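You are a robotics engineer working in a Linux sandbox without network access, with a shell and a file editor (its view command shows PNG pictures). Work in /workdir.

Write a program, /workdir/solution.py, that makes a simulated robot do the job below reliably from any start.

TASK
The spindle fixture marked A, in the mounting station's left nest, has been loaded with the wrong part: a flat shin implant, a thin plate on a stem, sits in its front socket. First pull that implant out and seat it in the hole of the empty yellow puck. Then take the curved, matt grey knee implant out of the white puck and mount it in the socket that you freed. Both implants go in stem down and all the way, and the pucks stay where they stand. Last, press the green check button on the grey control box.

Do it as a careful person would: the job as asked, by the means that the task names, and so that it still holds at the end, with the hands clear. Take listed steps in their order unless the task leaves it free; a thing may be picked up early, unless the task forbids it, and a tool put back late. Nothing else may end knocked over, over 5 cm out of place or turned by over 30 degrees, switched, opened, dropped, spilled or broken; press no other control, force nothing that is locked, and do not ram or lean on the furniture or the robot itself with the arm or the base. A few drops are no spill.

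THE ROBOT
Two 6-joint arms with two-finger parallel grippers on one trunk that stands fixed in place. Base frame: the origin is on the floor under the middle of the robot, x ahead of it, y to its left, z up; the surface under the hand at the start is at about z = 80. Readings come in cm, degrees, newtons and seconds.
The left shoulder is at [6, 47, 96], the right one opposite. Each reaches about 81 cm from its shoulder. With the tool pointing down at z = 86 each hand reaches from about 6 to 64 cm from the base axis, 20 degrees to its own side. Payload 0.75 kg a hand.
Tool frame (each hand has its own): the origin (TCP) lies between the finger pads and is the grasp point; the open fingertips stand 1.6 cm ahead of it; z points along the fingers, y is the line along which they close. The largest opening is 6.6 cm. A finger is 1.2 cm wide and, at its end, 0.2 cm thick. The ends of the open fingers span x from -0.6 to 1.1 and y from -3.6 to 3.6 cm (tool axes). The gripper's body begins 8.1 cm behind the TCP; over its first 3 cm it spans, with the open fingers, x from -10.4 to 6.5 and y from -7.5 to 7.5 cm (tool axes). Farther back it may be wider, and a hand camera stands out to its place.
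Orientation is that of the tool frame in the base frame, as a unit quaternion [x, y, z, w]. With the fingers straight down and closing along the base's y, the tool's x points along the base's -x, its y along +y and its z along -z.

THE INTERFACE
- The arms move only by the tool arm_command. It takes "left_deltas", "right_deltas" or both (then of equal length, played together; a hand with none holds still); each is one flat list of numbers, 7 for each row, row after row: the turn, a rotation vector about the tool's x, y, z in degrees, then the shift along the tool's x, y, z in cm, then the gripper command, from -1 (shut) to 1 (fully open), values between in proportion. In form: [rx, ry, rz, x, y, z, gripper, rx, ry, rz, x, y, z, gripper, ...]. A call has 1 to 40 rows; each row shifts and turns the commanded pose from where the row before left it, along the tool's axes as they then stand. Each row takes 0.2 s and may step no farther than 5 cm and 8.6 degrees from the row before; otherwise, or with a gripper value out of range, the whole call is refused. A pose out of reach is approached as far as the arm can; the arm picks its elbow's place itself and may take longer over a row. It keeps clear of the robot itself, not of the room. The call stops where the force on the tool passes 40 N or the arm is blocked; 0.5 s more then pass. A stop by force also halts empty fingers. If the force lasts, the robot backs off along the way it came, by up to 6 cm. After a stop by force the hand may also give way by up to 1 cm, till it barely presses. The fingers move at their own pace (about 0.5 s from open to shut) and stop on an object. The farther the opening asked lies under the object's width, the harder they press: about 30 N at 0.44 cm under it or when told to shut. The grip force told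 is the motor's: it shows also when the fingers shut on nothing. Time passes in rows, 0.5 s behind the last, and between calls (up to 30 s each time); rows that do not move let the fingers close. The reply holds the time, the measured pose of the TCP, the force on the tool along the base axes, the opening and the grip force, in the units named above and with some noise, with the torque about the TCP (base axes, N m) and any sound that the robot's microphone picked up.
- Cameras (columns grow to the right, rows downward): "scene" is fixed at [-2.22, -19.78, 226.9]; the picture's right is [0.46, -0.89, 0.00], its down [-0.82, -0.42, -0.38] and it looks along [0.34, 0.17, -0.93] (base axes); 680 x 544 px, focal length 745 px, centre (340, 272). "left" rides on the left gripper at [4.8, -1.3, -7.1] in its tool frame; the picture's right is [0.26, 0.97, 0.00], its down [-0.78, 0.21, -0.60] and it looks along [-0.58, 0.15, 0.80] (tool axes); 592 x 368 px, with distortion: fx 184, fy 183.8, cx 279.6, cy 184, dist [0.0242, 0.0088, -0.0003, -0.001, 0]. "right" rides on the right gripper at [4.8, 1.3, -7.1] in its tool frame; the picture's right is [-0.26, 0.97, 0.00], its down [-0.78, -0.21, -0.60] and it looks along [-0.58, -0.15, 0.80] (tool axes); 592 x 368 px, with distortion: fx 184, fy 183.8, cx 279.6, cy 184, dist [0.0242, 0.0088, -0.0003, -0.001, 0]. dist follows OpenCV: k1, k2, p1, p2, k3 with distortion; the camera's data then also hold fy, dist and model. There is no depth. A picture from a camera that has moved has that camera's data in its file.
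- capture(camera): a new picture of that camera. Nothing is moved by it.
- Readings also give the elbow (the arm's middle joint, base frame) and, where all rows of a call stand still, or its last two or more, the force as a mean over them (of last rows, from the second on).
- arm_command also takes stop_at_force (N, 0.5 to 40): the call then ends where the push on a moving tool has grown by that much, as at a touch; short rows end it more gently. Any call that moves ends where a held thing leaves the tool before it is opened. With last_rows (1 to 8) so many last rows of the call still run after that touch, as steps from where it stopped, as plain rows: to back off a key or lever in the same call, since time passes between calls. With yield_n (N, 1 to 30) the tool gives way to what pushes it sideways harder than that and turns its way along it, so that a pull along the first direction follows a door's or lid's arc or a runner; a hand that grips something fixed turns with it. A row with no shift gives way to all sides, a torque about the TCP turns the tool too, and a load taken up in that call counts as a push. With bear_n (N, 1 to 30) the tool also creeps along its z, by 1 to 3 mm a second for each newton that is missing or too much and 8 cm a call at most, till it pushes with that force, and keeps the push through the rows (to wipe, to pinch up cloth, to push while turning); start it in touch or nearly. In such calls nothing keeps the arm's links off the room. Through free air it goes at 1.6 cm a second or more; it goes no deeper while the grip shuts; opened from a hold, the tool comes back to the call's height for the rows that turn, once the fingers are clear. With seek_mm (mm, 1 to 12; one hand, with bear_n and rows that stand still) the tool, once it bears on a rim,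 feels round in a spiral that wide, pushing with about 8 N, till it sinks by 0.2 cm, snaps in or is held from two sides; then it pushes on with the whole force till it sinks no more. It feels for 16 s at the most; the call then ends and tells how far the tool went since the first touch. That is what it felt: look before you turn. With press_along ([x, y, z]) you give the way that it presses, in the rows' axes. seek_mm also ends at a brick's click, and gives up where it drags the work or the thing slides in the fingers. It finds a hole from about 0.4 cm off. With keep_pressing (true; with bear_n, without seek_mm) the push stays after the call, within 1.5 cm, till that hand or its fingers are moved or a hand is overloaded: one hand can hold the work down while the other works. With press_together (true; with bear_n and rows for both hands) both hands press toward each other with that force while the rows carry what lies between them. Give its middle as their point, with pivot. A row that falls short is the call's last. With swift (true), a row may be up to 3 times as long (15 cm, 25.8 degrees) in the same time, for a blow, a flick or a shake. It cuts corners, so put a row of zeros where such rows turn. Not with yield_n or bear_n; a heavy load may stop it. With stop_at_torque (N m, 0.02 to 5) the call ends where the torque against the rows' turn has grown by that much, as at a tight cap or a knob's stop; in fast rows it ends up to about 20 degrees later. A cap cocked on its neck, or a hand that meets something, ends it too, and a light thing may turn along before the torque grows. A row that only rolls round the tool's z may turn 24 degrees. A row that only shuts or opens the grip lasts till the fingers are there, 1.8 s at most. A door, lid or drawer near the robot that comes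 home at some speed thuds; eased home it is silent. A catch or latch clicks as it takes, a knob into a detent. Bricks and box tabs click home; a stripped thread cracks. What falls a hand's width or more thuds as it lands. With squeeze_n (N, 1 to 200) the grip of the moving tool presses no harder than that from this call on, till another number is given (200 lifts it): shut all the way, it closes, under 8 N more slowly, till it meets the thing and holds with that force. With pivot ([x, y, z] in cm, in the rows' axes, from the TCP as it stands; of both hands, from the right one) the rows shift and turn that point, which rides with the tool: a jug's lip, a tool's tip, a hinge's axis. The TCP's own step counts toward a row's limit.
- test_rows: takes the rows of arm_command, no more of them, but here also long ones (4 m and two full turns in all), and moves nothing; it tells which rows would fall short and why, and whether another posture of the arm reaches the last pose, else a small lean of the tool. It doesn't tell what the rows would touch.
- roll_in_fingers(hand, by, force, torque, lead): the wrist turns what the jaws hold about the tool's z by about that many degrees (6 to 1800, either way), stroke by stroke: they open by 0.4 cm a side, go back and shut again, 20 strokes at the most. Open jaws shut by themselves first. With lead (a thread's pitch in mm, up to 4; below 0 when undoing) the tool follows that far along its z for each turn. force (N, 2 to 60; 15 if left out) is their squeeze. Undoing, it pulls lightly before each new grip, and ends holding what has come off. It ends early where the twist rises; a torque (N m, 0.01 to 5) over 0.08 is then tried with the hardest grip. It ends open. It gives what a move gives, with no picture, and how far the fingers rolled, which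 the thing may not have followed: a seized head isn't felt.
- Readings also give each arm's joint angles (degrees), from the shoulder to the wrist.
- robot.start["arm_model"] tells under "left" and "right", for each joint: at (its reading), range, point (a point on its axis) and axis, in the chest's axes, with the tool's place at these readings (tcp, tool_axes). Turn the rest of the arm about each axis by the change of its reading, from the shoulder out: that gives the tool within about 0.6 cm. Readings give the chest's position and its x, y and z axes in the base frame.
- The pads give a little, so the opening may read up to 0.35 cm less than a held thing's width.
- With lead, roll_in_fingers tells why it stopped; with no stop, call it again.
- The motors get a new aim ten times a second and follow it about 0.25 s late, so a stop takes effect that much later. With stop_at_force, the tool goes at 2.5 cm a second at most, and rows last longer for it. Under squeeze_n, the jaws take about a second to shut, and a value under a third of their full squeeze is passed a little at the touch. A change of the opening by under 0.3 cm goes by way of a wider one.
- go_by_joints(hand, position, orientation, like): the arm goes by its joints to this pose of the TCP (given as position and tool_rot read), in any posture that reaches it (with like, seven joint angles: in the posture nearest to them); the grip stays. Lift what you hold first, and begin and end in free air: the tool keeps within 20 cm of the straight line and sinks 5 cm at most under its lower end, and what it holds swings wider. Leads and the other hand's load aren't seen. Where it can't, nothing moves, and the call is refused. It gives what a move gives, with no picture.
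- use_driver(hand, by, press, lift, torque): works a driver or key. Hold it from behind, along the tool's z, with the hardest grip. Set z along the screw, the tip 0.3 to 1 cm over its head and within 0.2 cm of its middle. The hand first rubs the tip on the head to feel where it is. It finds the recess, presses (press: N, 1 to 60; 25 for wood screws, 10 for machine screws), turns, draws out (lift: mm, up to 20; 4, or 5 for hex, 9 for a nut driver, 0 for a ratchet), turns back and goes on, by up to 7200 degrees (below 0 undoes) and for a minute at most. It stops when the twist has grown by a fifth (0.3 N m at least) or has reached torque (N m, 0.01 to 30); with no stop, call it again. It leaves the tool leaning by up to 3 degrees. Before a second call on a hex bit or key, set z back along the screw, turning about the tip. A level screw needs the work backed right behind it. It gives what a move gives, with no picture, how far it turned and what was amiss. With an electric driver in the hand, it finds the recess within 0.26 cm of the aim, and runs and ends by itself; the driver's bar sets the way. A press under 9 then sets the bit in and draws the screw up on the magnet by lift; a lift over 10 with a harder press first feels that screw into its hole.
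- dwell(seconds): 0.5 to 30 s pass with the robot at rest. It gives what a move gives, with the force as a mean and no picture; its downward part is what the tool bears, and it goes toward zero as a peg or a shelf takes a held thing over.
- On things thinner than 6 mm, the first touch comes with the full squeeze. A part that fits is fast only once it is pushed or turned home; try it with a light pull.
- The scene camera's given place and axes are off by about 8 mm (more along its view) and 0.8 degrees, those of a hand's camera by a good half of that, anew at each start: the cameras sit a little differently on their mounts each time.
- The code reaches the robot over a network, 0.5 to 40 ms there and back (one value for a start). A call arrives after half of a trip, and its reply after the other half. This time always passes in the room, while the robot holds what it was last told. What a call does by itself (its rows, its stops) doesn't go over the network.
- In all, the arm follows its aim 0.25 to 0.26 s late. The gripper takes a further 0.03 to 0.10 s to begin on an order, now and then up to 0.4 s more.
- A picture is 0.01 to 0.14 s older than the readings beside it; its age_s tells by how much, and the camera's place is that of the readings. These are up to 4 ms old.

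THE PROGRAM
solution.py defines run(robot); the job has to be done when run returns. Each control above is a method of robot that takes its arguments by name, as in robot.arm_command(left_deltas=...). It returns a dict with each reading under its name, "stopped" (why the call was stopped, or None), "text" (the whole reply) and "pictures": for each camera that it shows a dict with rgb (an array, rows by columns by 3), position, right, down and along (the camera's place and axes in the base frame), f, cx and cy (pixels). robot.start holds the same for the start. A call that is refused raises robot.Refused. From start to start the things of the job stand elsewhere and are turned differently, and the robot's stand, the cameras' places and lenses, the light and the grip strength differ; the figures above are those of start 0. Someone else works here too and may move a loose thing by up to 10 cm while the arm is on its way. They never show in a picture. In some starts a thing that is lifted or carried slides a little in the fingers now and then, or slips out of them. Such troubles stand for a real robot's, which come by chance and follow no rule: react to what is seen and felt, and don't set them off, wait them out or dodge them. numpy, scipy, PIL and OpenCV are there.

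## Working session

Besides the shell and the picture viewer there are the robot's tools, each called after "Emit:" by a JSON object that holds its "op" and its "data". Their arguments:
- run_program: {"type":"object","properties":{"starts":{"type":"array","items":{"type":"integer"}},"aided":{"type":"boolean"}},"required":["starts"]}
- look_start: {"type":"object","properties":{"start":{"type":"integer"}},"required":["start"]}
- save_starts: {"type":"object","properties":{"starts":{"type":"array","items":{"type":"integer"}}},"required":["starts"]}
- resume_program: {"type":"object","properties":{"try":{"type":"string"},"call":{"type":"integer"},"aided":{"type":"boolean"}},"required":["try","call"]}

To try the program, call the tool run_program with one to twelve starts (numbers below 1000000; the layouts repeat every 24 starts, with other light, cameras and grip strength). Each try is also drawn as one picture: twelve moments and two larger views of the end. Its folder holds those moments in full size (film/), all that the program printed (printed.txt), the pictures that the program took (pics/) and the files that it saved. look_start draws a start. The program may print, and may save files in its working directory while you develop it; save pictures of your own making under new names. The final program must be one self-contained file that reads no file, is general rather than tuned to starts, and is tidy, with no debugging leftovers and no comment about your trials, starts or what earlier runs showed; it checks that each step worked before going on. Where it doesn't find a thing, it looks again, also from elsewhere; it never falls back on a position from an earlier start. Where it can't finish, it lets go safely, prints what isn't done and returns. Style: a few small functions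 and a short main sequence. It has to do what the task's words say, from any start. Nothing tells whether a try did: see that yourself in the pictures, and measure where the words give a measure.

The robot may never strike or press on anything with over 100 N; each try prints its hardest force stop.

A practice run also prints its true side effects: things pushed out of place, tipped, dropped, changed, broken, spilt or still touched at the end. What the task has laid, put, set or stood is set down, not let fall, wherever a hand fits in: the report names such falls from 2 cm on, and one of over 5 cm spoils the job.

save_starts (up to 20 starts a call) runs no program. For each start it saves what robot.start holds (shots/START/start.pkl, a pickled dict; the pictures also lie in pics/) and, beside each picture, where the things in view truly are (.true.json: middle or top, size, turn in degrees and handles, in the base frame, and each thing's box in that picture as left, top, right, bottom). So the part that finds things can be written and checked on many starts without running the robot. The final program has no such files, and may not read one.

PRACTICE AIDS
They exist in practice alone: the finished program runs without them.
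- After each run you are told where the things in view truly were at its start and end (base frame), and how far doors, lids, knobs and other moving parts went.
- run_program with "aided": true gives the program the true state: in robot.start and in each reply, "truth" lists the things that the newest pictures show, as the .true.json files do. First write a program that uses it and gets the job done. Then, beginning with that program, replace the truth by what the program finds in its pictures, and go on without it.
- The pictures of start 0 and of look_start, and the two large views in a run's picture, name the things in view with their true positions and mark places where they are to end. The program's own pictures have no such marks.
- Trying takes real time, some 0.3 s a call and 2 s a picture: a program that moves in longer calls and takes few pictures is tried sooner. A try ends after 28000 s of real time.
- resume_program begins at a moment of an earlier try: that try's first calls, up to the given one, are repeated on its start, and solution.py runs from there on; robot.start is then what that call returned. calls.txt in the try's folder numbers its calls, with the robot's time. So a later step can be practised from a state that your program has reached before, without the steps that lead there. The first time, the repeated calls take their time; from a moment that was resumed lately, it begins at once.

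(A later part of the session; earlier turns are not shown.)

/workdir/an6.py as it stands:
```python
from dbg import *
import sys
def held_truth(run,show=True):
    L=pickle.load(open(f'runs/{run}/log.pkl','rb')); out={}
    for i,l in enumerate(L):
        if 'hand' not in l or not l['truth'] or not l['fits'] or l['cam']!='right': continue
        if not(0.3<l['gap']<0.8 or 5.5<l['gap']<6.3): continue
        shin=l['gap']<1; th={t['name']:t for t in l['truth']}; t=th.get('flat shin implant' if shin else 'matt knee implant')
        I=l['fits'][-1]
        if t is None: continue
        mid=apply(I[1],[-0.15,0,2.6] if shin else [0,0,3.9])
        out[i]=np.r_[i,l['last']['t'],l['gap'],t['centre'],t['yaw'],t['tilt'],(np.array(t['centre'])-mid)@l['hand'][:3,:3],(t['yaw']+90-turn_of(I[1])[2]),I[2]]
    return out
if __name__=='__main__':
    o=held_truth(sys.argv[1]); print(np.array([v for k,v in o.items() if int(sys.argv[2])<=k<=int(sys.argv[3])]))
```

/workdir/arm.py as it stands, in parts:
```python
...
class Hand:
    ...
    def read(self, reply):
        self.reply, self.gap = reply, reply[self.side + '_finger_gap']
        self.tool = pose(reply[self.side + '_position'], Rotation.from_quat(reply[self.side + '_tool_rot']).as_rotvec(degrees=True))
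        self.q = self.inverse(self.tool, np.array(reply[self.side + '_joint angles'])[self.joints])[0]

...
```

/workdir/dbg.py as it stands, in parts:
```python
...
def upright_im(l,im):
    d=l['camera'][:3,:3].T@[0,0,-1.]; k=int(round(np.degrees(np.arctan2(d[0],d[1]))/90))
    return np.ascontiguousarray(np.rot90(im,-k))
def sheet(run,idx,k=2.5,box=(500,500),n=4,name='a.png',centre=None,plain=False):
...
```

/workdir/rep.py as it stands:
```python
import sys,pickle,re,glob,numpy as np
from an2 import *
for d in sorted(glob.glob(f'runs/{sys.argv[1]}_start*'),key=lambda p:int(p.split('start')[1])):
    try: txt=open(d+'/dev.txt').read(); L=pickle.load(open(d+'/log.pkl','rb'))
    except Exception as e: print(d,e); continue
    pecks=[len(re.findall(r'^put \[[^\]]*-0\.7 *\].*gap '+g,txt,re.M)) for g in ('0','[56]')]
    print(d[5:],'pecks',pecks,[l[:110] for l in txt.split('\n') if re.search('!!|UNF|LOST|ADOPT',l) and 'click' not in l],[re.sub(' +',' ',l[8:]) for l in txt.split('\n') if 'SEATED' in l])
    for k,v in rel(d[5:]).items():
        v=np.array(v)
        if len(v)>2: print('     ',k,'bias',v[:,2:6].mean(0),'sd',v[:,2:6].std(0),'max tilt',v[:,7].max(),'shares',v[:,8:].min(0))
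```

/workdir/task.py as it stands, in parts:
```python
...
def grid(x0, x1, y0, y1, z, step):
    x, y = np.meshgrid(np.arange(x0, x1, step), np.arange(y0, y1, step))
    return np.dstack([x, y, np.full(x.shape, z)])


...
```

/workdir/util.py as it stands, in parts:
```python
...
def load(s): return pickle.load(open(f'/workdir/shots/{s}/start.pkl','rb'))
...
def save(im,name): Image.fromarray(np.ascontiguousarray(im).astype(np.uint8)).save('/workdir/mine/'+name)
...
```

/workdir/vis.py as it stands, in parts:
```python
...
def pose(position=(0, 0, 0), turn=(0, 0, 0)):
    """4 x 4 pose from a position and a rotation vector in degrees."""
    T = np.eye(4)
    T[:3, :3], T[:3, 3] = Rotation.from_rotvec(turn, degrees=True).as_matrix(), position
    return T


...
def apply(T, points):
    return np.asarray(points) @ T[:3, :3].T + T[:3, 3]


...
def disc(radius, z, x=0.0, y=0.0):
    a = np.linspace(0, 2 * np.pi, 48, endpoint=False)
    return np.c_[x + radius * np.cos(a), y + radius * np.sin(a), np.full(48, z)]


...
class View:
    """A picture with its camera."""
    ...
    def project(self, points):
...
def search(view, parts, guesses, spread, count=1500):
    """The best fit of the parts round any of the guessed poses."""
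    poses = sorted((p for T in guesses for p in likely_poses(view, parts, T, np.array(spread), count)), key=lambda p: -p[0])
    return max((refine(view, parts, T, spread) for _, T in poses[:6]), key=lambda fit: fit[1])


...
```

```bash
cd /workdir && python rep.py 021; grep -n "MEASURE\|held at" runs/021_start1[2-9]/dev.txt | cut -c1-200
```

```text
021_start12 pecks [1, 12] ['UNFINISHED the knee does not go into the fixture'] ['[ -0.05 0.01 -2.6 -0.21 0.88 -31.81]']
      ('shin', 'yellow ') bias [ 0.08  0.05 -0.01  0.12] sd [0.04 0.06 0.04 0.43] max tilt 32.0 shares [0.72 0.6 ]
      ('knee', 'fixture') bias [-0.22  0.06  0.25  2.82] sd [0.29 0.09 0.12 1.77] max tilt 3.0 shares [0.69 0.53]
021_start13 pecks [7, 4] ['UNFINISHED the fixture is not to be seen'] ['[ 0.05 -0.01 -2.63 -0.19 1.01 -23. ]']
      ('shin', 'yellow ') bias [-0.24 -0.05  0.05 -6.89] sd [0.14 0.07 0.09 2.77] max tilt 32.0 shares [0.7 0.4]
      ('knee', 'fixture') bias [0.81 0.   0.78 1.1 ] sd [0.78 0.07 0.32 1.28] max tilt 23.0 shares [0.58 0.38]
021_start14 pecks [6, 2] ["   !! 155 arm_command ['heard: thud']"] ['[ 0.01 0.03 -2.64 -0.27 1.11 -39.77]', '[ 0.04 0.03 -3.42 0.74 -0.47 4.1 ]']
      ('shin', 'yellow ') bias [ 0.16  0.09 -0.05  0.86] sd [0.06 0.04 0.04 0.49] max tilt 32.0 shares [0.82 0.63]
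      ('knee', 'fixture') bias [ 1.25 -0.1   0.67  1.13] sd [0.06 0.04 0.06 0.3 ] max tilt 28.0 shares [0.7  0.36]
021_start15 pecks [3, 9] [] ['[ 0.05 0.07 -2.61 -0.48 0.83 -31. ]', '[ 0.01 -0.07 -2.57 0.62 -0.94 0.44]']
      ('shin', 'yellow ') bias [ 0.12  0.03 -0.03 -3.75] sd [0.05 0.04 0.04 0.44] max tilt 33.0 shares [0.74 0.68]
      ('knee', 'fixture') bias [ 0.07  0.01 -0.02 -0.53] sd [0.17 0.07 0.09 1.67] max tilt 7.0 shares [0.7  0.53]
021_start16 pecks [1, 1] [] ['[ 0.01 0.06 -2.62 -0.34 1.05 -17.21]', '[ 0.09 -0.03 -2.62 -0.38 0.48 -1.51]']
      ('shin', 'yellow ') bias [ 0.07  0.04 -0.02 -0.17] sd [0.09 0.03 0.05 0.27] max tilt 32.0 shares [0.68 0.62]
021_start17 pecks [12, 7] [] ['[ 0.03 0.04 -2.65 -0.05 1.13 -35.61]', '[ 0.05 0.05 -2.57 0.34 0.82 -0.34]']
      ('shin', 'yellow ') bias [ 0.16  0.06 -0.07 -0.22] sd [0.05 0.04 0.03 0.42] max tilt 32.0 shares [0.82 0.64]
      ('knee', 'fixture') bias [-0.26  0.06  0.21  0.6 ] sd [0.45 0.1  0.15 0.53] max tilt 6.0 shares [0.73 0.51]
021_start18 pecks [2, 10] ["   !! 131 arm_command ['stopped in row 5 (right hand): the force on the tool passed its limit at 40 N (the rea", "   !! 137 arm_command ['stopped in row 4 (right hand): the force on the tool passed its limit at 40 N (the rea", "   !! 147 arm_command ['stopped in row 5 (right hand): the force on the tool passed its limit at 40 N (the rea", "   !! 149 arm_command ['stopped in row 5 (right hand): the force on the tool passed its limit at 40 N (the rea"] ['[ -0.04 -0.04 -2.59 -0.6 0.98 -41.02]', '[ 0. 0.05 -3.2 0.11 0.48 -3.71]']
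      ('shin', 'yellow ') bias [-0.   -0.01  0.02 -0.58] sd [0.08 0.07 0.05 0.29] max tilt 32.0 shares [0.66 0.53]
      ('knee', 'fixture') bias [ 0.17 -0.04  0.16 -0.87] sd [0.09 0.04 0.07 0.75] max tilt 4.0 shares [0.66 0.44]
021_start19 pecks [1, 12] ['UNFINISHED the knee does not go into the fixture'] ['[ 0.08 0.02 -1.18 1.04 0.81 -19.92]']
      ('shin', 'yellow ') bias [ 0.12  0.05 -0.06 -0.14] sd [0.05 0.04 0.04 0.57] max tilt 32.0 shares [0.79 0.63]
      ('knee', 'fixture') bias [-0.52  0.1   0.21  2.38] sd [0.09 0.04 0.05 1.09] max tilt 4.0 shares [0.74 0.51]
runs/021_start12/dev.txt:17:held at grasp [ 0.08  0.03 -0.08 -0.01 -0.37 -0.09]
runs/021_start12/dev.txt:32:MEASURE [-0.04 -0.02  0.1  -0.07 -0.45  0.21] 0.37 0.63
runs/021_start12/dev.txt:72:held at grasp [-0.03 -0.09 -0.07  1.15 -0.01  0.6 ]
runs/021_start12/dev.txt:84:MEASURE [-0.11 -0.05  0.   -0.05  0.56  0.01] 0 0.65
runs/021_start12/dev.txt:150:MEASURE [ 0.11 -0.07 -0.65 -2.14 -0.64 -1.09] 0 0.71
runs/021_start12/dev.txt:208:MEASURE [ 0.08 -0.05 -0.58 -2.04 -1.07 -1.32] 0 0.75
runs/021_start12/dev.txt:266:MEASURE [ 0.11 -0.1  -0.61 -3.43 -1.28 -1.8 ] 0 0.77
runs/021_start13/dev.txt:17:held at grasp [-0.04  0.15 -0.04 -0.28 -0.61 -0.  ]
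runs/021_start13/dev.txt:32:MEASURE [ 0.04 -0.02  0.17 -0.    0.12  0.24] 0.4 0.47
runs/021_start13/dev.txt:96:MEASURE [-0.02  0.04  0.59 -0.02 -0.59  0.14] 0.42 0.47
runs/021_start13/dev.txt:164:MEASURE [-0.06  0.02  0.86 -0.08 -0.27  0.14] 0.44 0.44
runs/021_start13/dev.txt:205:held at grasp [ 0.03 -0.04  0.02  2.3  -0.05  0.57]
runs/021_start13/dev.txt:217:MEASURE [ 0.19  0.03 -0.45 -1.92 -2.25 -1.14] 0 0.7
runs/021_start13/dev.txt:279:MEASURE [-0.5   0.09  0.24  0.74 -5.68 -0.72] 0 0.58
runs/021_start14/dev.txt:17:held at grasp [-0.11 -0.03 -0.02  0.27  0.11  0.36]
runs/021_start14/dev.txt:32:MEASURE [-0.28 -0.02  0.09 -0.12 -0.45  0.21] 0.4 0.74
runs/021_start14/dev.txt:100:MEASURE [-0.19  0.    0.   -0.02 -0.64  0.22] 0.33 0.77
runs/021_start14/dev.txt:188:held at grasp [ 0.09  0.07 -0.2  -0.32  0.26  0.13]
runs/021_start14/dev.txt:200:MEASURE [-0.   -0.03 -0.11 -1.79  1.11 -0.63] 0 0.74
runs/021_start15/dev.txt:17:held at grasp [ 0.06  0.09 -0.02  0.08  0.05  0.05]
runs/021_start15/dev.txt:32:MEASURE [-0.05 -0.01  0.52 -0.03  0.31 -0.01] 0.31 0.71
runs/021_start15/dev.txt:100:held at grasp [ 0.07 -0.17 -0.05  0.36  0.11 -0.18]
runs/021_start15/dev.txt:112:MEASURE [ 1.27 -0.01  0.19 -1.27  6.98 -0.31] 0 0.76
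runs/021_start15/dev.txt:170:MEASURE [ 1.31 -0.01  0.26 -0.43  1.32 -0.32] 0 0.8
runs/021_start15/dev.txt:240:MEASURE [1.26 0.   0.49 2.3  2.2  1.73] 0 0.73
runs/021_start16/dev.txt:17:held at grasp [ 0.01  0.07 -0.01  0.19 -0.29  0.14]
runs/021_start16/dev.txt:36:MEASURE [-0.03  0.    0.11 -0.02  0.03 -0.22] 0.31 0.62
runs/021_start16/dev.txt:78:held at grasp [ 0.06 -0.08 -0.01 -0.18 -0.36 -0.12]
runs/021_start16/dev.txt:90:MEASURE [0.02 0.01 0.03 0.14 0.47 0.16] 0 0.77
runs/021_start17/dev.txt:17:held at grasp [ 0.06 -0.06 -0.01  0.46 -0.15 -0.04]
runs/021_start17/dev.txt:32:MEASURE [-0.03 -0.03  0.06 -0.01  0.21  0.02] 0.36 0.74
runs/021_start17/dev.txt:92:MEASURE [ 0.04 -0.01  0.06  0.06  0.28 -0.12] 0.41 0.76
runs/021_start17/dev.txt:148:MEASURE [ 0.07 -0.03  0.04  0.04  0.3  -0.09] 0.38 0.76
runs/021_start17/dev.txt:204:MEASURE [ 0.13 -0.04  0.03  0.04  0.64 -0.03] 0.36 0.74
runs/021_start17/dev.txt:284:held at grasp [ 0.02  0.08 -0.14 -0.51 -0.01 -0.  ]
runs/021_start17/dev.txt:296:MEASURE [ 0.3   0.14 -1.09 -1.79 -4.79 -1.33] 0 0.74
runs/021_start17/dev.txt:366:MEASURE [-0.1   0.01 -0.1  -1.68  1.17 -0.52] 0 0.68
runs/021_start17/dev.txt:436:MEASURE [-0.05  0.04 -0.1  -1.33  2.39 -0.37] 0 0.78
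runs/021_start18/dev.txt:17:held at grasp [ 0.06  0.11 -0.17 -0.22 -0.02  0.35]
runs/021_start18/dev.txt:32:MEASURE [ 0.   -0.05 -0.1  -0.19  1.01  0.06] 0.35 0.73
runs/021_start18/dev.txt:88:held at grasp [-0.02 -0.05 -0.    0.3   0.06  0.42]
runs/021_start18/dev.txt:100:MEASURE [-0.11 -0.04  0.08  0.9   1.48  1.04] 0 0.64
runs/021_start18/dev.txt:170:MEASURE [-0.    0.06  0.03 -0.02  0.04 -1.18] 0 0.64
runs/021_start18/dev.txt:244:MEASURE [-0.13 -0.03  0.13  0.53 -0.02  0.84] 0 0.63
runs/021_start18/dev.txt:318:MEASURE [-0.11 -0.1   0.06 -0.86  2.71  0.35] 0 0.61
runs/021_start19/dev.txt:17:held at grasp [ 0.08 -0.02 -0.07 -0.1  -0.3   0.01]
runs/021_start19/dev.txt:34:MEASURE [-0.02 -0.03  0.07  0.02 -0.09  0.23] 0.32 0.67
runs/021_start19/dev.txt:76:held at grasp [ 0.09 -0.06 -0.02  1.94  0.07  0.55]
runs/021_start19/dev.txt:88:MEASURE [ 0.21 -0.01 -0.5  -2.1  -2.68 -1.17] 0 0.86
runs/021_start19/dev.txt:162:MEASURE [ 0.24 -0.01 -0.57 -2.17 -3.07 -1.5 ] 0 0.78
runs/021_start19/dev.txt:228:MEASURE [ 0.34  0.14 -0.72  0.22 -4.3  -0.66] 0 0.76
runs/021_start19/dev.txt:290:MEASURE [ 0.25  0.06 -0.55  0.06 -2.92 -0.09] 0 0.77
```

```bash
cd /workdir && sed -n 76,112p runs/021_start19/dev.txt | cut -c1-210; python an6.py 021_start19 36 56
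```

```text
held at grasp [ 0.09 -0.06 -0.02  1.94  0.07  0.55]
    slip [ 0.1   0.   -0.02  0.2  -0.18 -0.57] 0.62
  fit 27 knee [ 43.74 -10.65  81.83] [ 0.3 -0.3  0.1] 0.62
    slip [ 0.2  -0.01 -0.01 -0.11 -1.29 -0.05] 0.63
  fit 28 knee [ 43.78 -10.8   82.92] [ 0.  -0.9  0.1] 0.63
lift # 64 t 85.0 [ 41.7 -10.8  88.4] [-0.02 -0.11 -0.39 -0.    0.49 -0.51] F [  1   4 -12] gap 5.65 q [ 65  31 109 -96  58 139]
    slip [ 0.04 -0.01 -0.07 -0.1   0.38  0.09] 0.69
  fit 29 knee [ 43.56 -10.63  85.01] [0.  0.7 0.8] 0.69
lift # 66 t 86.7 [ 41.6 -10.7  90.6] [-0.08  0.03 -0.26 -0.01  0.4   0.05] F [  5   7 -12] gap 5.65 q [ 65  28 109 -95  58 136]
    slip [ 0.04 -0.02 -0.03  0.27  0.46 -0.33] 0.71
  fit 30 knee [ 43.58 -10.58  86.69] [0.5 0.5 0.7] 0.71
lift # 68 t 88.2 [ 41.6 -10.6  92.2] [-0.09  0.07 -0.13  0.06  0.14  0.31] F [  0   1 -12] gap 5.65 q [ 65  26 109 -94  57 133]
MEASURE [ 0.21 -0.01 -0.5  -2.1  -2.68 -1.17] 0 0.86
  fit 31 knee [ 61.37 -17.36 121.38] [ -0.6 -13.6   2.9] 0.86
  fit 32 fixture [ 69.15 -18.7  105.49] [-0.1  0.  -0.1] 0.78
    slip [ 0.   -0.01 -0.    0.    0.03  0.23] 0.62
  fit 32 knee [ 61.21 -18.87 107.97] [ 0.1 -0.2  0.4] 0.62
put [-8.   0.   2.5] off [ 0.05 -0.24 -0.02] [ 0.1 -0.2  0.4] # 74 t 100.5 [ 59.8 -18.9 113.4]  F [2 4 3] gap 5.65 q [ 39  19  73 -61  44  71]
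  fit 33 fixture [ 69.09 -18.73 105.38] [ 0.  -0.  -0.1] 0.74
    slip [-0.   -0.02  0.02 -0.06 -0.13  0.3 ] 0.72
  fit 33 knee [ 66.05 -18.56 107.27] [0.  0.5 0. ] 0.72
put [-3.   0.   2.2] off [-0.04  0.13 -0.3 ] [0.  0.5 0. ] # 76 t 103.6 [ 64.7 -18.6 112.7]  F [-20 -16 -11] gap 5.65 q [ 36  29  58 -54  45  62]
  fit 34 fixture [ 69.09 -18.74 105.36] [ 0.1  0.  -0.3] 0.72
    slip [-0.    0.    0.01 -0.1  -0.02  0.26] 0.73
  fit 34 knee [ 68.57 -18.64 107.24] [0.1 0.3 0.1] 0.73
put [-0.5  0.   2. ] off [-0.03  0.04 -0.12] [0.1 0.3 0.1] # 78 t 105.5 [ 67.2 -18.7 112.7]  F [-24 -16 -12] gap 5.65 q [ 34  35  49 -51  45  57]
  fit 35 fixture [ 69.09 -18.66 105.34] [ 0.1 -0.  -0. ] 0.74
    slip [-0.   -0.   -0.   -0.08 -0.12  0.29] 0.77
  fit 35 knee [ 69.17 -18.71 106.59] [-0.1 -0.2  0. ] 0.77
put [0.  0.  1.3] off [ 0.08 -0.04 -0.04] [-0.1 -0.2  0. ] # 80 t 107.0 [ 67.7 -18.7 112. ]  F [-18 -11  -6] gap 5.65 q [ 34  36  49 -52  45  58]
  fit 36 fixture [ 69.15 -18.72 105.39] [-0.  -0.2  0. ] 0.71
    slip [ 0.04 -0.02  0.01 -0.12 -0.19  0.38] 0.77
  fit 36 knee [ 69.23 -18.82 105.78] [-0.1 -0.1 -0.3] 0.77
put [0.  0.  0.5] off [ 0.12 -0.09 -0.06] [-0.1 -0.1 -0.3] # 82 t 109.2 [ 67.8 -18.8 111.2]  F [23 16  3] gap 5.65 q [ 34  36  50 -53  44  60]
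  fit 37 fixture [ 69.14 -18.71 105.43] [-0.  -0.2 -0.1] 0.7
    slip [ 0.06 -0.03  0.01 -0.19 -0.18  0.32] 0.77
  fit 37 knee [ 69.25 -18.75 105.79] [-0.1 -0.2 -0.2] 0.77
[[ 36.   109.2    5.65  70.1  -19.2  109.7  -94.     3.    -0.37  -0.34   0.82  -3.69   0.77]
 [ 37.   110.7    5.65  70.   -19.2  109.7  -93.     3.    -0.32  -0.41   0.72  -2.81   0.77]
 [ 38.   112.6    5.65  69.9  -18.9  109.7  -93.     3.    -0.36  -0.34   0.74  -3.11   0.76]
 [ 39.   114.5    5.65  69.8  -19.   109.5  -93.     2.    -0.36  -0.32   0.82  -3.2    0.74]
 [ 40.   116.8    5.65  69.7  -19.   110.6  -93.     3.    -0.36  -0.38   0.84  -3.6    0.74]
 [ 41.   119.     5.65  69.9  -19.3  109.8  -93.     4.    -0.41  -0.34   0.78  -2.74   0.8 ]
 [ 42.   121.1    5.65  69.9  -19.4  109.9  -94.     3.    -0.38  -0.33   0.77  -3.54   0.78]
 [ 43.   122.8    5.65  69.9  -19.2  109.8  -94.     3.    -0.33  -0.33   0.77  -3.72   0.79]
 [ 44.   124.9    5.65  69.8  -19.2  109.5  -93.     2.    -0.38  -0.3    0.79  -2.76   0.77]
 [ 45.   127.2    5.65  70.   -19.   110.6  -93.     3.    -0.43  -0.36   0.74  -3.04   0.76]
 [ 46.   129.4    5.65  70.1  -19.   109.5  -93.     3.    -0.35  -0.45   0.82  -3.43   0.74]
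 [ 47.   131.2    5.65  70.   -19.   109.5  -93.     2.    -0.36  -0.34   0.75  -3.27   0.72]
 [ 48.   133.5    5.65  69.9  -19.1  111.4  -93.     2.    -0.41  -0.44   0.72  -3.3    0.73]
 [ 49.   137.1    5.65  61.8  -19.1  111.7  -93.     3.    -0.29  -0.35   0.73  -3.05   0.61]
 [ 50.   140.7    5.65  61.7  -17.7  126.2  -93.     9.    -0.2   -0.34   0.88  -3.11   0.78]
 [ 51.   146.     5.65  62.   -19.1  112.1  -93.     3.    -0.34  -0.46   0.83  -3.4    0.66]
 [ 52.   149.3    5.65  67.1  -19.1  111.4  -93.     3.    -0.33  -0.39   0.89  -3.29   0.71]
 [ 53.   151.4    5.65  69.4  -19.1  111.2  -94.     3.    -0.38  -0.35   0.78  -3.91   0.74]
 [ 54.   153.2    5.65  70.   -19.2  110.5  -94.     3.    -0.36  -0.32   0.85  -3.62   0.77]
 [ 55.   155.3    5.65  70.1  -19.1  109.8  -93.     3.    -0.34  -0.36   0.82  -2.98   0.76]
 [ 56.   156.9    5.65  70.1  -19.2  109.8  -94.     3.    -0.42  -0.42   0.8   -3.77   0.77]]
```

```bash
cd /workdir && python -c "
from dbg import *
sheet('021_start19',[31,36],k=3,box=(800,800),n=2,name='a.png',centre=[0,0,1.5])
sheet('021_start19',[31,36],k=3,box=(800,800),n=2,name='b.png',centre=[0,0,1.5],plain=True)
"
```

```text
(no output)
```

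View /workdir/mine/a.png

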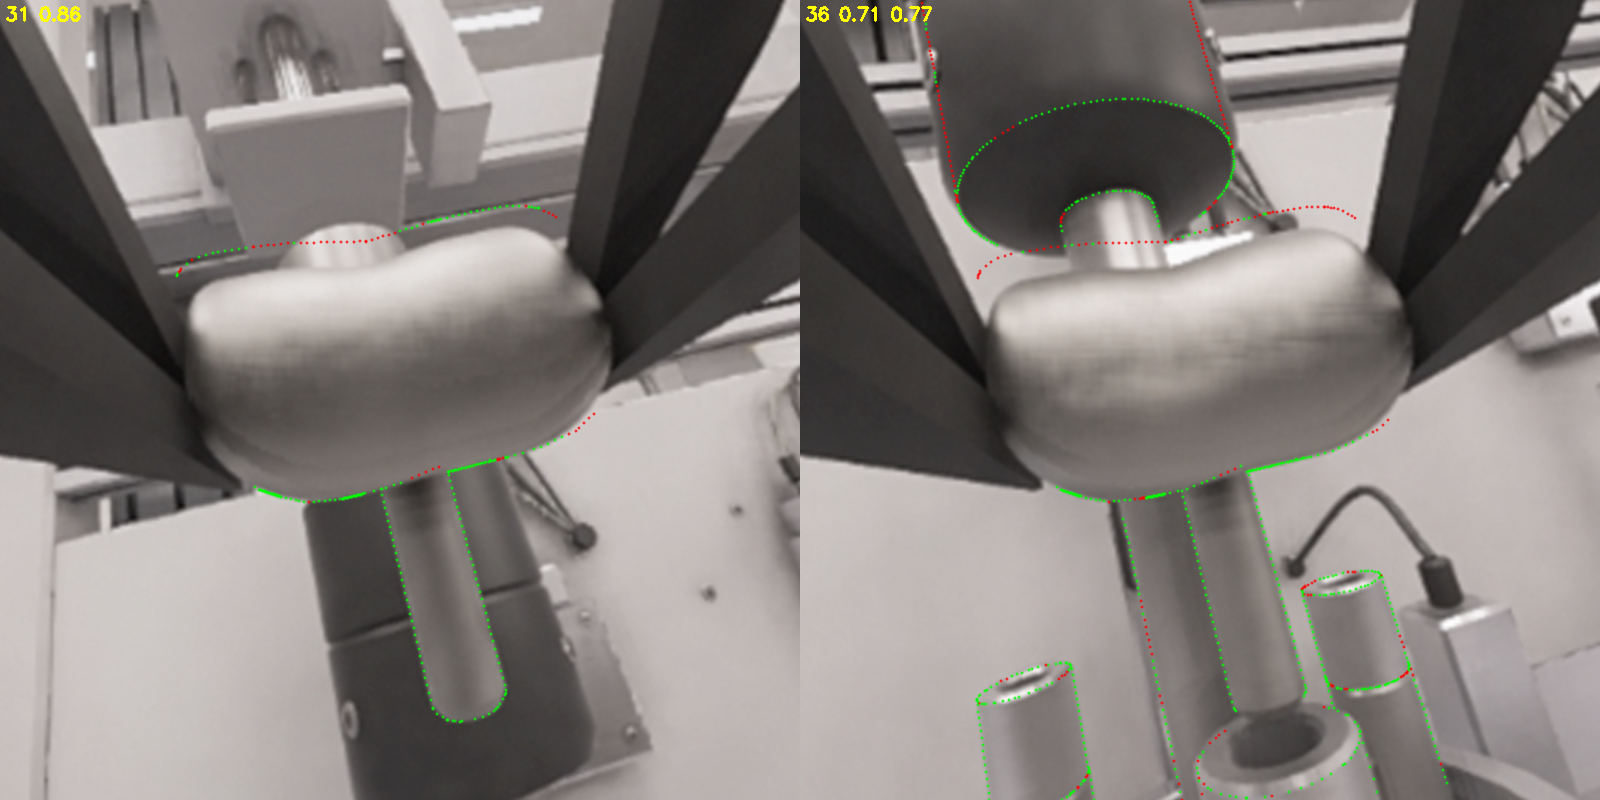

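View /workdir/mine/b.png

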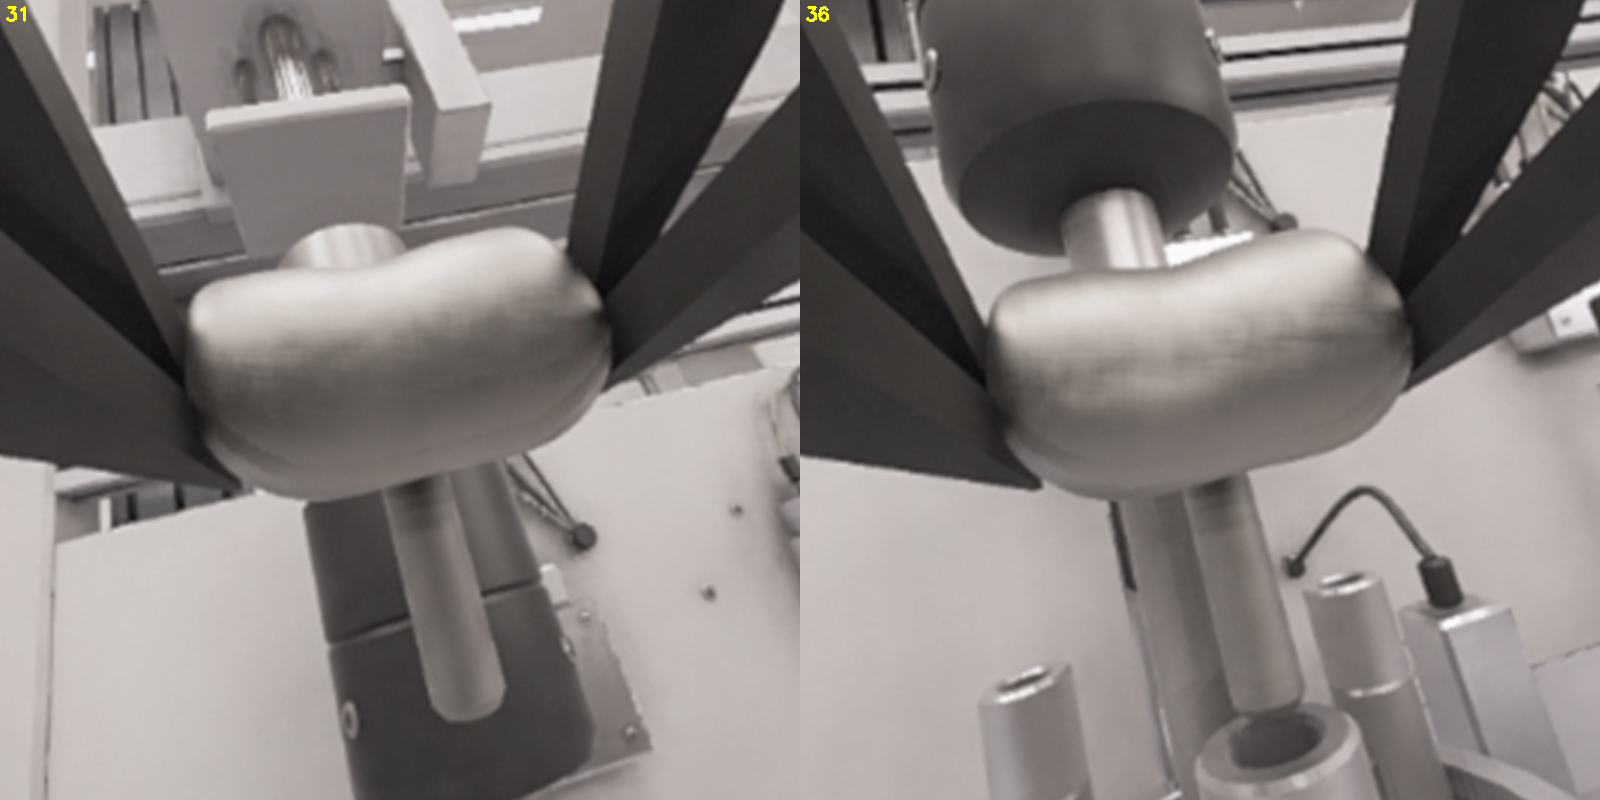

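```bash
cd /workdir && cat > an7.py <<'E'
from dbg import *
import sys,re,glob
def contacts(run):
    L=pickle.load(open(f'runs/{run}/log.pkl','rb')); txt=open(f'runs/{run}/dev.txt').read().split('\n'); out=[]
    for k,ln in enumerate(txt):
        if re.match(r'put \[[^\]]*-0\.7 *\]',ln):
            i=int(txt[k-1].split()[1]); out.append((i,ln))
    return L,out
if __name__=='__main__':
  for d in sorted(glob.glob(f'runs/{sys.argv[1]}_start*'),key=lambda p:int(p.split('start')[1])):
    run=d[5:]; L,cs=contacts(run); print(run)
    for i,ln in cs:
        l=L[i]; H,I=l['fits'][-2][1],l['fits'][-1][1]; shin=l['gap']<1
        if shin!=(sys.argv[2]=='shin'): continue
        th={t['name']:t for t in l['truth']}; t=th.get('flat shin implant' if shin else 'matt knee implant'); h=th.get('yellow puck socket' if shin else 'fixture A socket 1')
        if not t or not h: print(i,'no truth'); continue
        yaw=np.degrees(np.arctan2(l['hand'][1,2],l['hand'][0,2])); R=pose(turn=[0,0,yaw])[:3,:3]
        tip=(I[:3,3]-H[:3,3])@R; eye=(l['camera'][:3,3]-H[:3,3])@R
        tr=(np.array(t['centre'])-np.array(h['top'])-[0,0,2.6])@R-([-0.15,0,2.6] if shin else [0,0,3.9])
        cor=eye+(tip-eye)*eye[2]/(eye[2]-tip[2])
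        F=re.search(r'F (\[.*?\])',ln).group(1)
        print(i,'est',tip,'on plane',cor[:2],'true mid',tr,'tilt',t['tilt'],'eye',eye.round(1),F,np.round([f[2] for f in l['fits'][-2:]],2))
E
python an7.py 021 knee | cut -c1-170
```

```text
021_start12
37 no truth
40 no truth
44 no truth
53 no truth
56 no truth
59 no truth
68 no truth
71 no truth
74 no truth
83 no truth
88 no truth
91 no truth
021_start13
71 no truth
74 no truth
78 no truth
88 est [ 0.05  0.2  -1.33] on plane [-3.89  0.69] true mid [-1.3   0.13 -2.3 ] tilt 23 eye [-10.4   1.5   2.2] [24 16  2] [0.61 0.48]
021_start14
66 est [ 0.04  0.04 -0.24] on plane [-0.76  0.15] true mid [-1.2   0.07 -0.9 ] tilt 25 eye [-10.1   1.5   2.8] [25 14  3] [0.73 0.46]
71 est [-0.01  0.01 -0.9 ] on plane [-3.13  0.45] true mid [-1.3   0.07 -1.6 ] tilt 25 eye [-10.2   1.4   2. ] [31 17  2] [0.72 0.38]
021_start15
43 est [ 0.19 -0.03 -0.14] on plane [-0.23  0.01] true mid [ 0.3  -0.09  0.  ] tilt 7 eye [-9.9  1.   3.3] [3 1 4] [0.74 0.86]
46 est [-0.12  0.   -0.16] on plane [-0.58  0.05] true mid [ 0.  -0.1  0. ] tilt 7 eye [-10.2   1.    3.4] [21 16  1] [0.75 0.86]
49 est [ 0.19 -0.06 -0.14] on plane [-0.22 -0.02] true mid [ 0.3  -0.09 -0.  ] tilt 7 eye [-9.9  1.   3.3] [6 6 6] [0.74 0.85]
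59 est [0.06 0.   0.01] on plane [0.08 0.  ] true mid [0. 0. 0.] tilt 2 eye [-10.2   1.    4.1] [22 16  2] [0.75 0.88]
62 est [-0.    0.14  0.03] on plane [0.08 0.13] true mid [-0.1  0.1 -0. ] tilt 2 eye [-10.3   1.2   4.1] [13 11  9] [0.73 0.77]
67 est [ 0.14 -0.07  0.03] on plane [ 0.21 -0.08] true mid [ 0.1 -0.1  0. ] tilt 2 eye [-10.1   1.    4.1] [22 15  4] [0.76 0.87]
78 est [ 0.17  0.16 -0.01] on plane [0.14 0.16] true mid [-0.19  0.11  0.  ] tilt 2 eye [-10.4   1.2   4.1] [17 13  3] [0.75 0.56]
83 est [-0.08  0.11 -0.02] on plane [-0.14  0.11] true mid [-0.4   0.03  0.  ] tilt 1 eye [-10.5   1.1   4.2] [19 15  2] [0.76 0.56]
87 est [ 0.2  -0.16 -0.95] on plane [-2.21  0.11] true mid [-0.1  0.  -0.9] tilt 2 eye [-10.3   1.1   3.2] [20 14  0] [0.74 0.54]
021_start16
38 no truth
021_start17
93 est [ 0.11 -0.06  0.42] on plane [ 1.28 -0.25] true mid [ 0.71 -0.18  0.  ] tilt 4 eye [-10.1   1.7   4.1] [24 17  8] [0.76 0.66]
98 est [-0.1  -0.07  0.37] on plane [ 0.9  -0.24] true mid [ 0.61 -0.28 -0.  ] tilt 5 eye [-10.2   1.6   4.2] [24 17  9] [0.77 0.65]
101 est [ 0.19 -0.07  0.4 ] on plane [ 1.25 -0.25] true mid [ 0.91 -0.27 -0.  ] tilt 5 eye [-9.9  1.7  4.2] [26 18  8] [0.73 0.66]
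111 est [0.04 0.06 0.19] on plane [ 0.7  -0.05] true mid [-0.2  0.1  0. ] tilt 1 eye [-11.    1.8   3.5] [23 16  6] [0.75 0.62]
115 est [-0.16 -0.07  0.16] on plane [ 0.39 -0.16] true mid [-0.4  -0.01  0.  ] tilt 0 eye [-11.2   1.7   3.4] [26 17  5] [0.75 0.65]
119 est [ 0.34 -0.09  0.23] on plane [ 1.2  -0.24] true mid [0. 0. 0.] tilt 1 eye [-10.8   1.7   3.2] [18 14 11] [0.75 0.63]
128 est [ 0.03  0.06 -0.59] on plane [-2.21  0.44] true mid [-0.   0.1 -0.6] tilt 0 eye [-10.7   1.9   2.2] [3 4 3] [0.74 0.68]
021_start18
41 est [ 0.16 -0.04  0.23] on plane [ 0.99 -0.13] true mid [-0.2   0.11  0.  ] tilt 0 eye [-10.1   1.1   3.1] [27 20  6] [0.7  0.61]
44 est [-0.1  -0.02  0.14] on plane [ 0.42 -0.08] true mid [-0.3   0.11  0.  ] tilt 1 eye [-10.2   1.1   3. ] [24 18  5] [0.71 0.6 ]
49 est [ 0.3  -0.09  0.04] on plane [ 0.42 -0.1 ] true mid [ 0.   0.  -0.2] tilt 2 eye [-9.9  1.1  3.2] [ 4  3 -7] [0.7  0.61]
59 est [ 0.2  -0.03  0.25] on plane [ 1.08 -0.13] true mid [-0.2  0.   0. ] tilt 1 eye [-10.1   1.1   3.2] [24 18  5] [0.7  0.62]
62 est [-0.16 -0.09  0.25] on plane [ 0.61 -0.17] true mid [-0.3 -0.1 -0. ] tilt 3 eye [-10.2   1.    3.6] [30 24  4] [0.72 0.59]
67 est [ 0.2  -0.01  0.26] on plane [ 1.13 -0.11] true mid [-0.2  0.   0. ] tilt 1 eye [-10.1   1.1   3.2] [26 21  6] [0.7  0.63]
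77 est [0.02 0.02 0.26] on plane [ 0.84 -0.08] true mid [-0.4   0.12  0.  ] tilt 3 eye [-10.2   1.3   3.5] [26 21  8] [0.7  0.63]
81 est [-0.01 -0.15  0.28] on plane [ 0.93 -0.26] true mid [-0.4  -0.09  0.  ] tilt 2 eye [-10.3   1.    3.4] [25 20  8] [0.69 0.6 ]
86 est [ 0.05 -0.09  0.27] on plane [ 0.91 -0.18] true mid [-0.3  -0.09  0.  ] tilt 3 eye [-10.2   1.1   3.5] [15 11  1] [0.7  0.62]
96 est [-0.    0.1  -1.06] on plane [-3.65  0.49] true mid [-0.   0.1 -1.1] tilt 0 eye [-9.8  1.2  1.8] [28 22  1] [0.68 0.55]
021_start19
39 no truth
44 no truth
47 no truth
58 no truth
61 no truth
64 no truth
74 no truth
77 no truth
80 no truth
90 no truth
93 no truth
97 no truth
```

```bash
cd /workdir && grep -n -A1 "MEASURE" runs/021_start18/dev.txt | grep fit; python -c "
from dbg import *
sheet('021_start18',[35,41,53,59],k=3,box=(700,700),n=2,name='a.png',centre=[1,0,2])
"
```

```text
33-  fit 13 shin [ 30.32 -27.44  90.93] [  8.4  31.  -30.2] 0.73
101-  fit 34 knee [ 62.18 -14.74 121.81] [ 0.3 -9.8 -3.2] 0.64
171-  fit 52 knee [ 62.23 -14.02 121.97] [ -1.5 -13.8   1.1] 0.64
245-  fit 70 knee [ 68.48 -15.02 107.36] [ 0.8  2.8 -2.4] 0.63
319-  fit 89 knee [ 61.69 -14.37 121.99] [ 0.2 -9.8  1.4] 0.61
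```

View /workdir/mine/a.png

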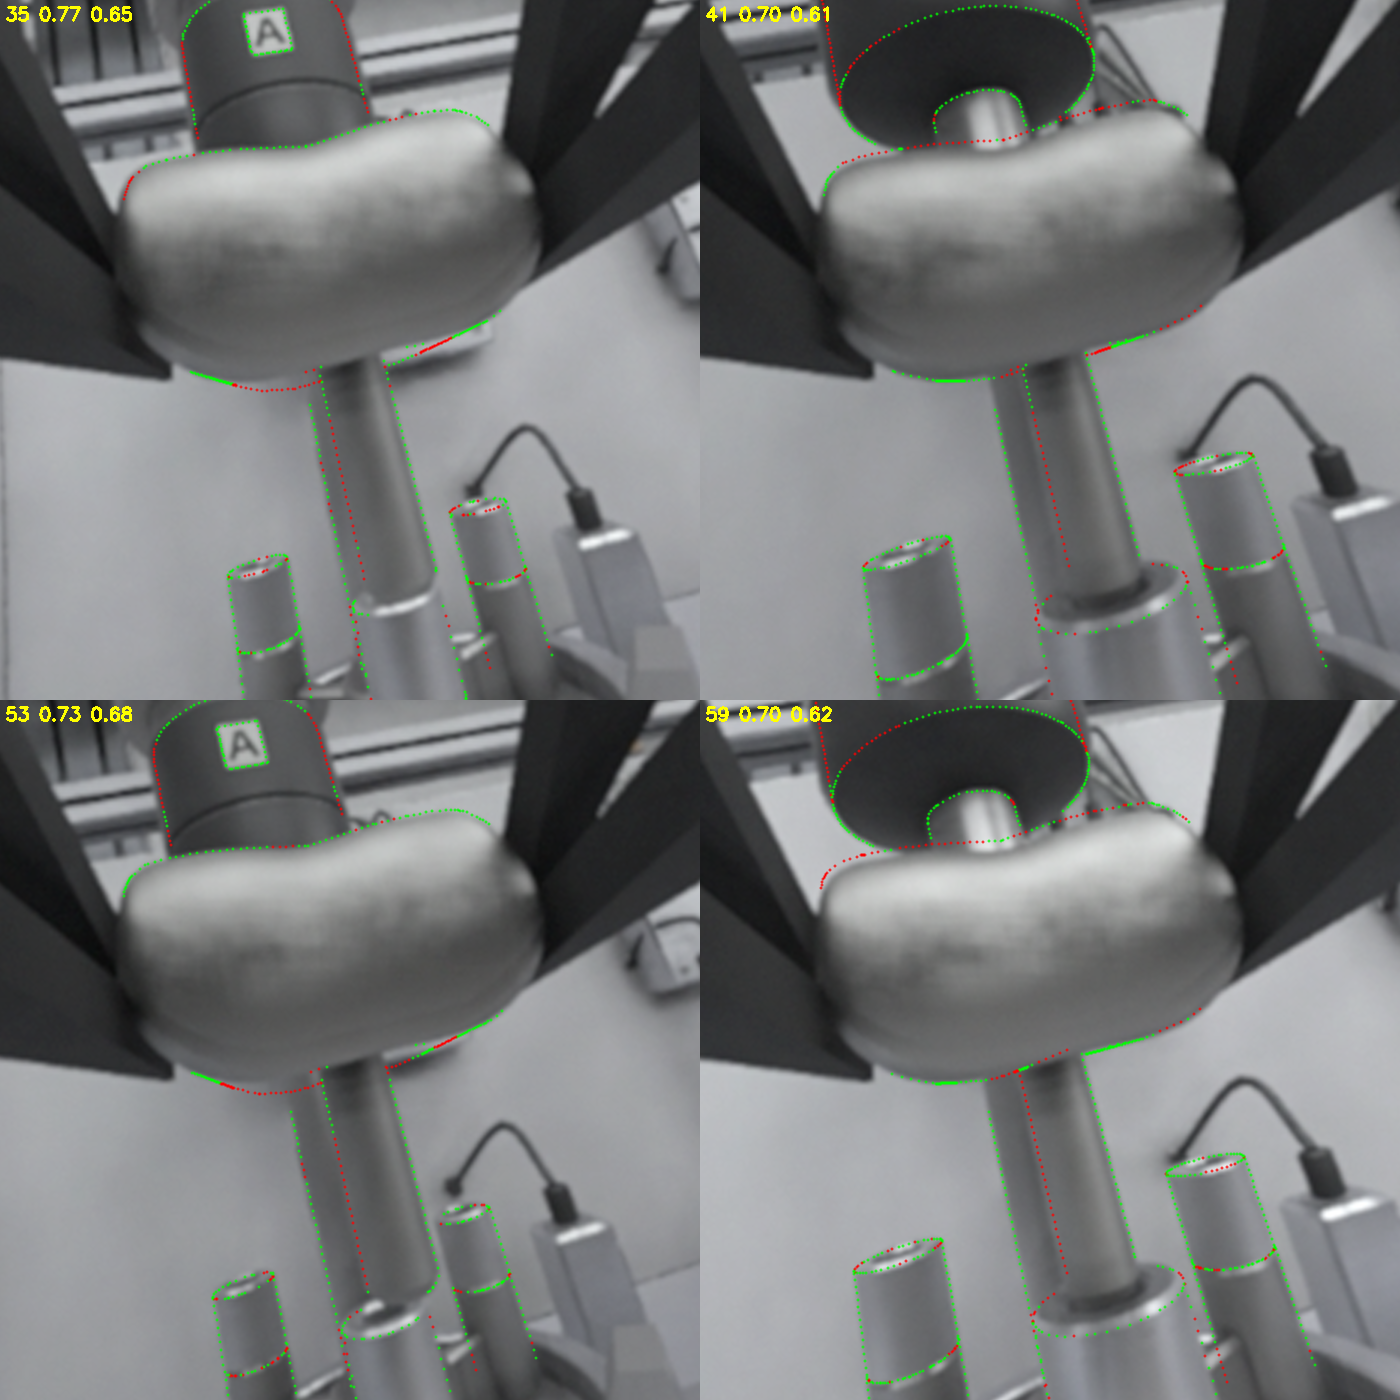

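```bash
cd /workdir && cat > z2.py <<'E'
from an7 import *
def tipcrop(l,k=7,half=38,draw=True,txt=''):
    v=View(l['pic']); v.camera=l['camera']; H,I=l['fits'][-2][1],l['fits'][-1][1]
    c=v.project(H[:3,3]); im=cv2.resize(v.rgb,None,fx=k,fy=k,interpolation=cv2.INTER_CUBIC)
    im=np.clip(im,0,255).astype(np.uint8)
    if draw:
        for T,r,z,col in ((H,0.7,0,(0,255,255)),(H,1.23,0,(0,255,0)),(I,0.46,0.02,(255,0,0)),(I,0.58,0.14,(255,128,0))):
            for p in v.project(apply(T,disc(r,z))): cv2.circle(im,tuple(int(round(x)) for x in (p+0.5)*k-0.5),1,col,-1)
    im=cv2.getRectSubPix(im,(2*half*k,2*half*k),tuple(float(round(x*k)) for x in c)); im=upright_im(l,im)
    cv2.putText(im,txt,(5,20),0,0.6,(255,255,0),2); return im
if __name__=='__main__':
    L=pickle.load(open(f'runs/{sys.argv[1]}/log.pkl','rb')); idx=[int(a) for a in sys.argv[2:]]
    save(grid([tipcrop(L[i],6,32,d,str(i)) for d in (True,False) for i in idx],len(idx)),'a.png')
E
python z2.py 021_start18 40 41 44 49
```

```text
(no output)
```

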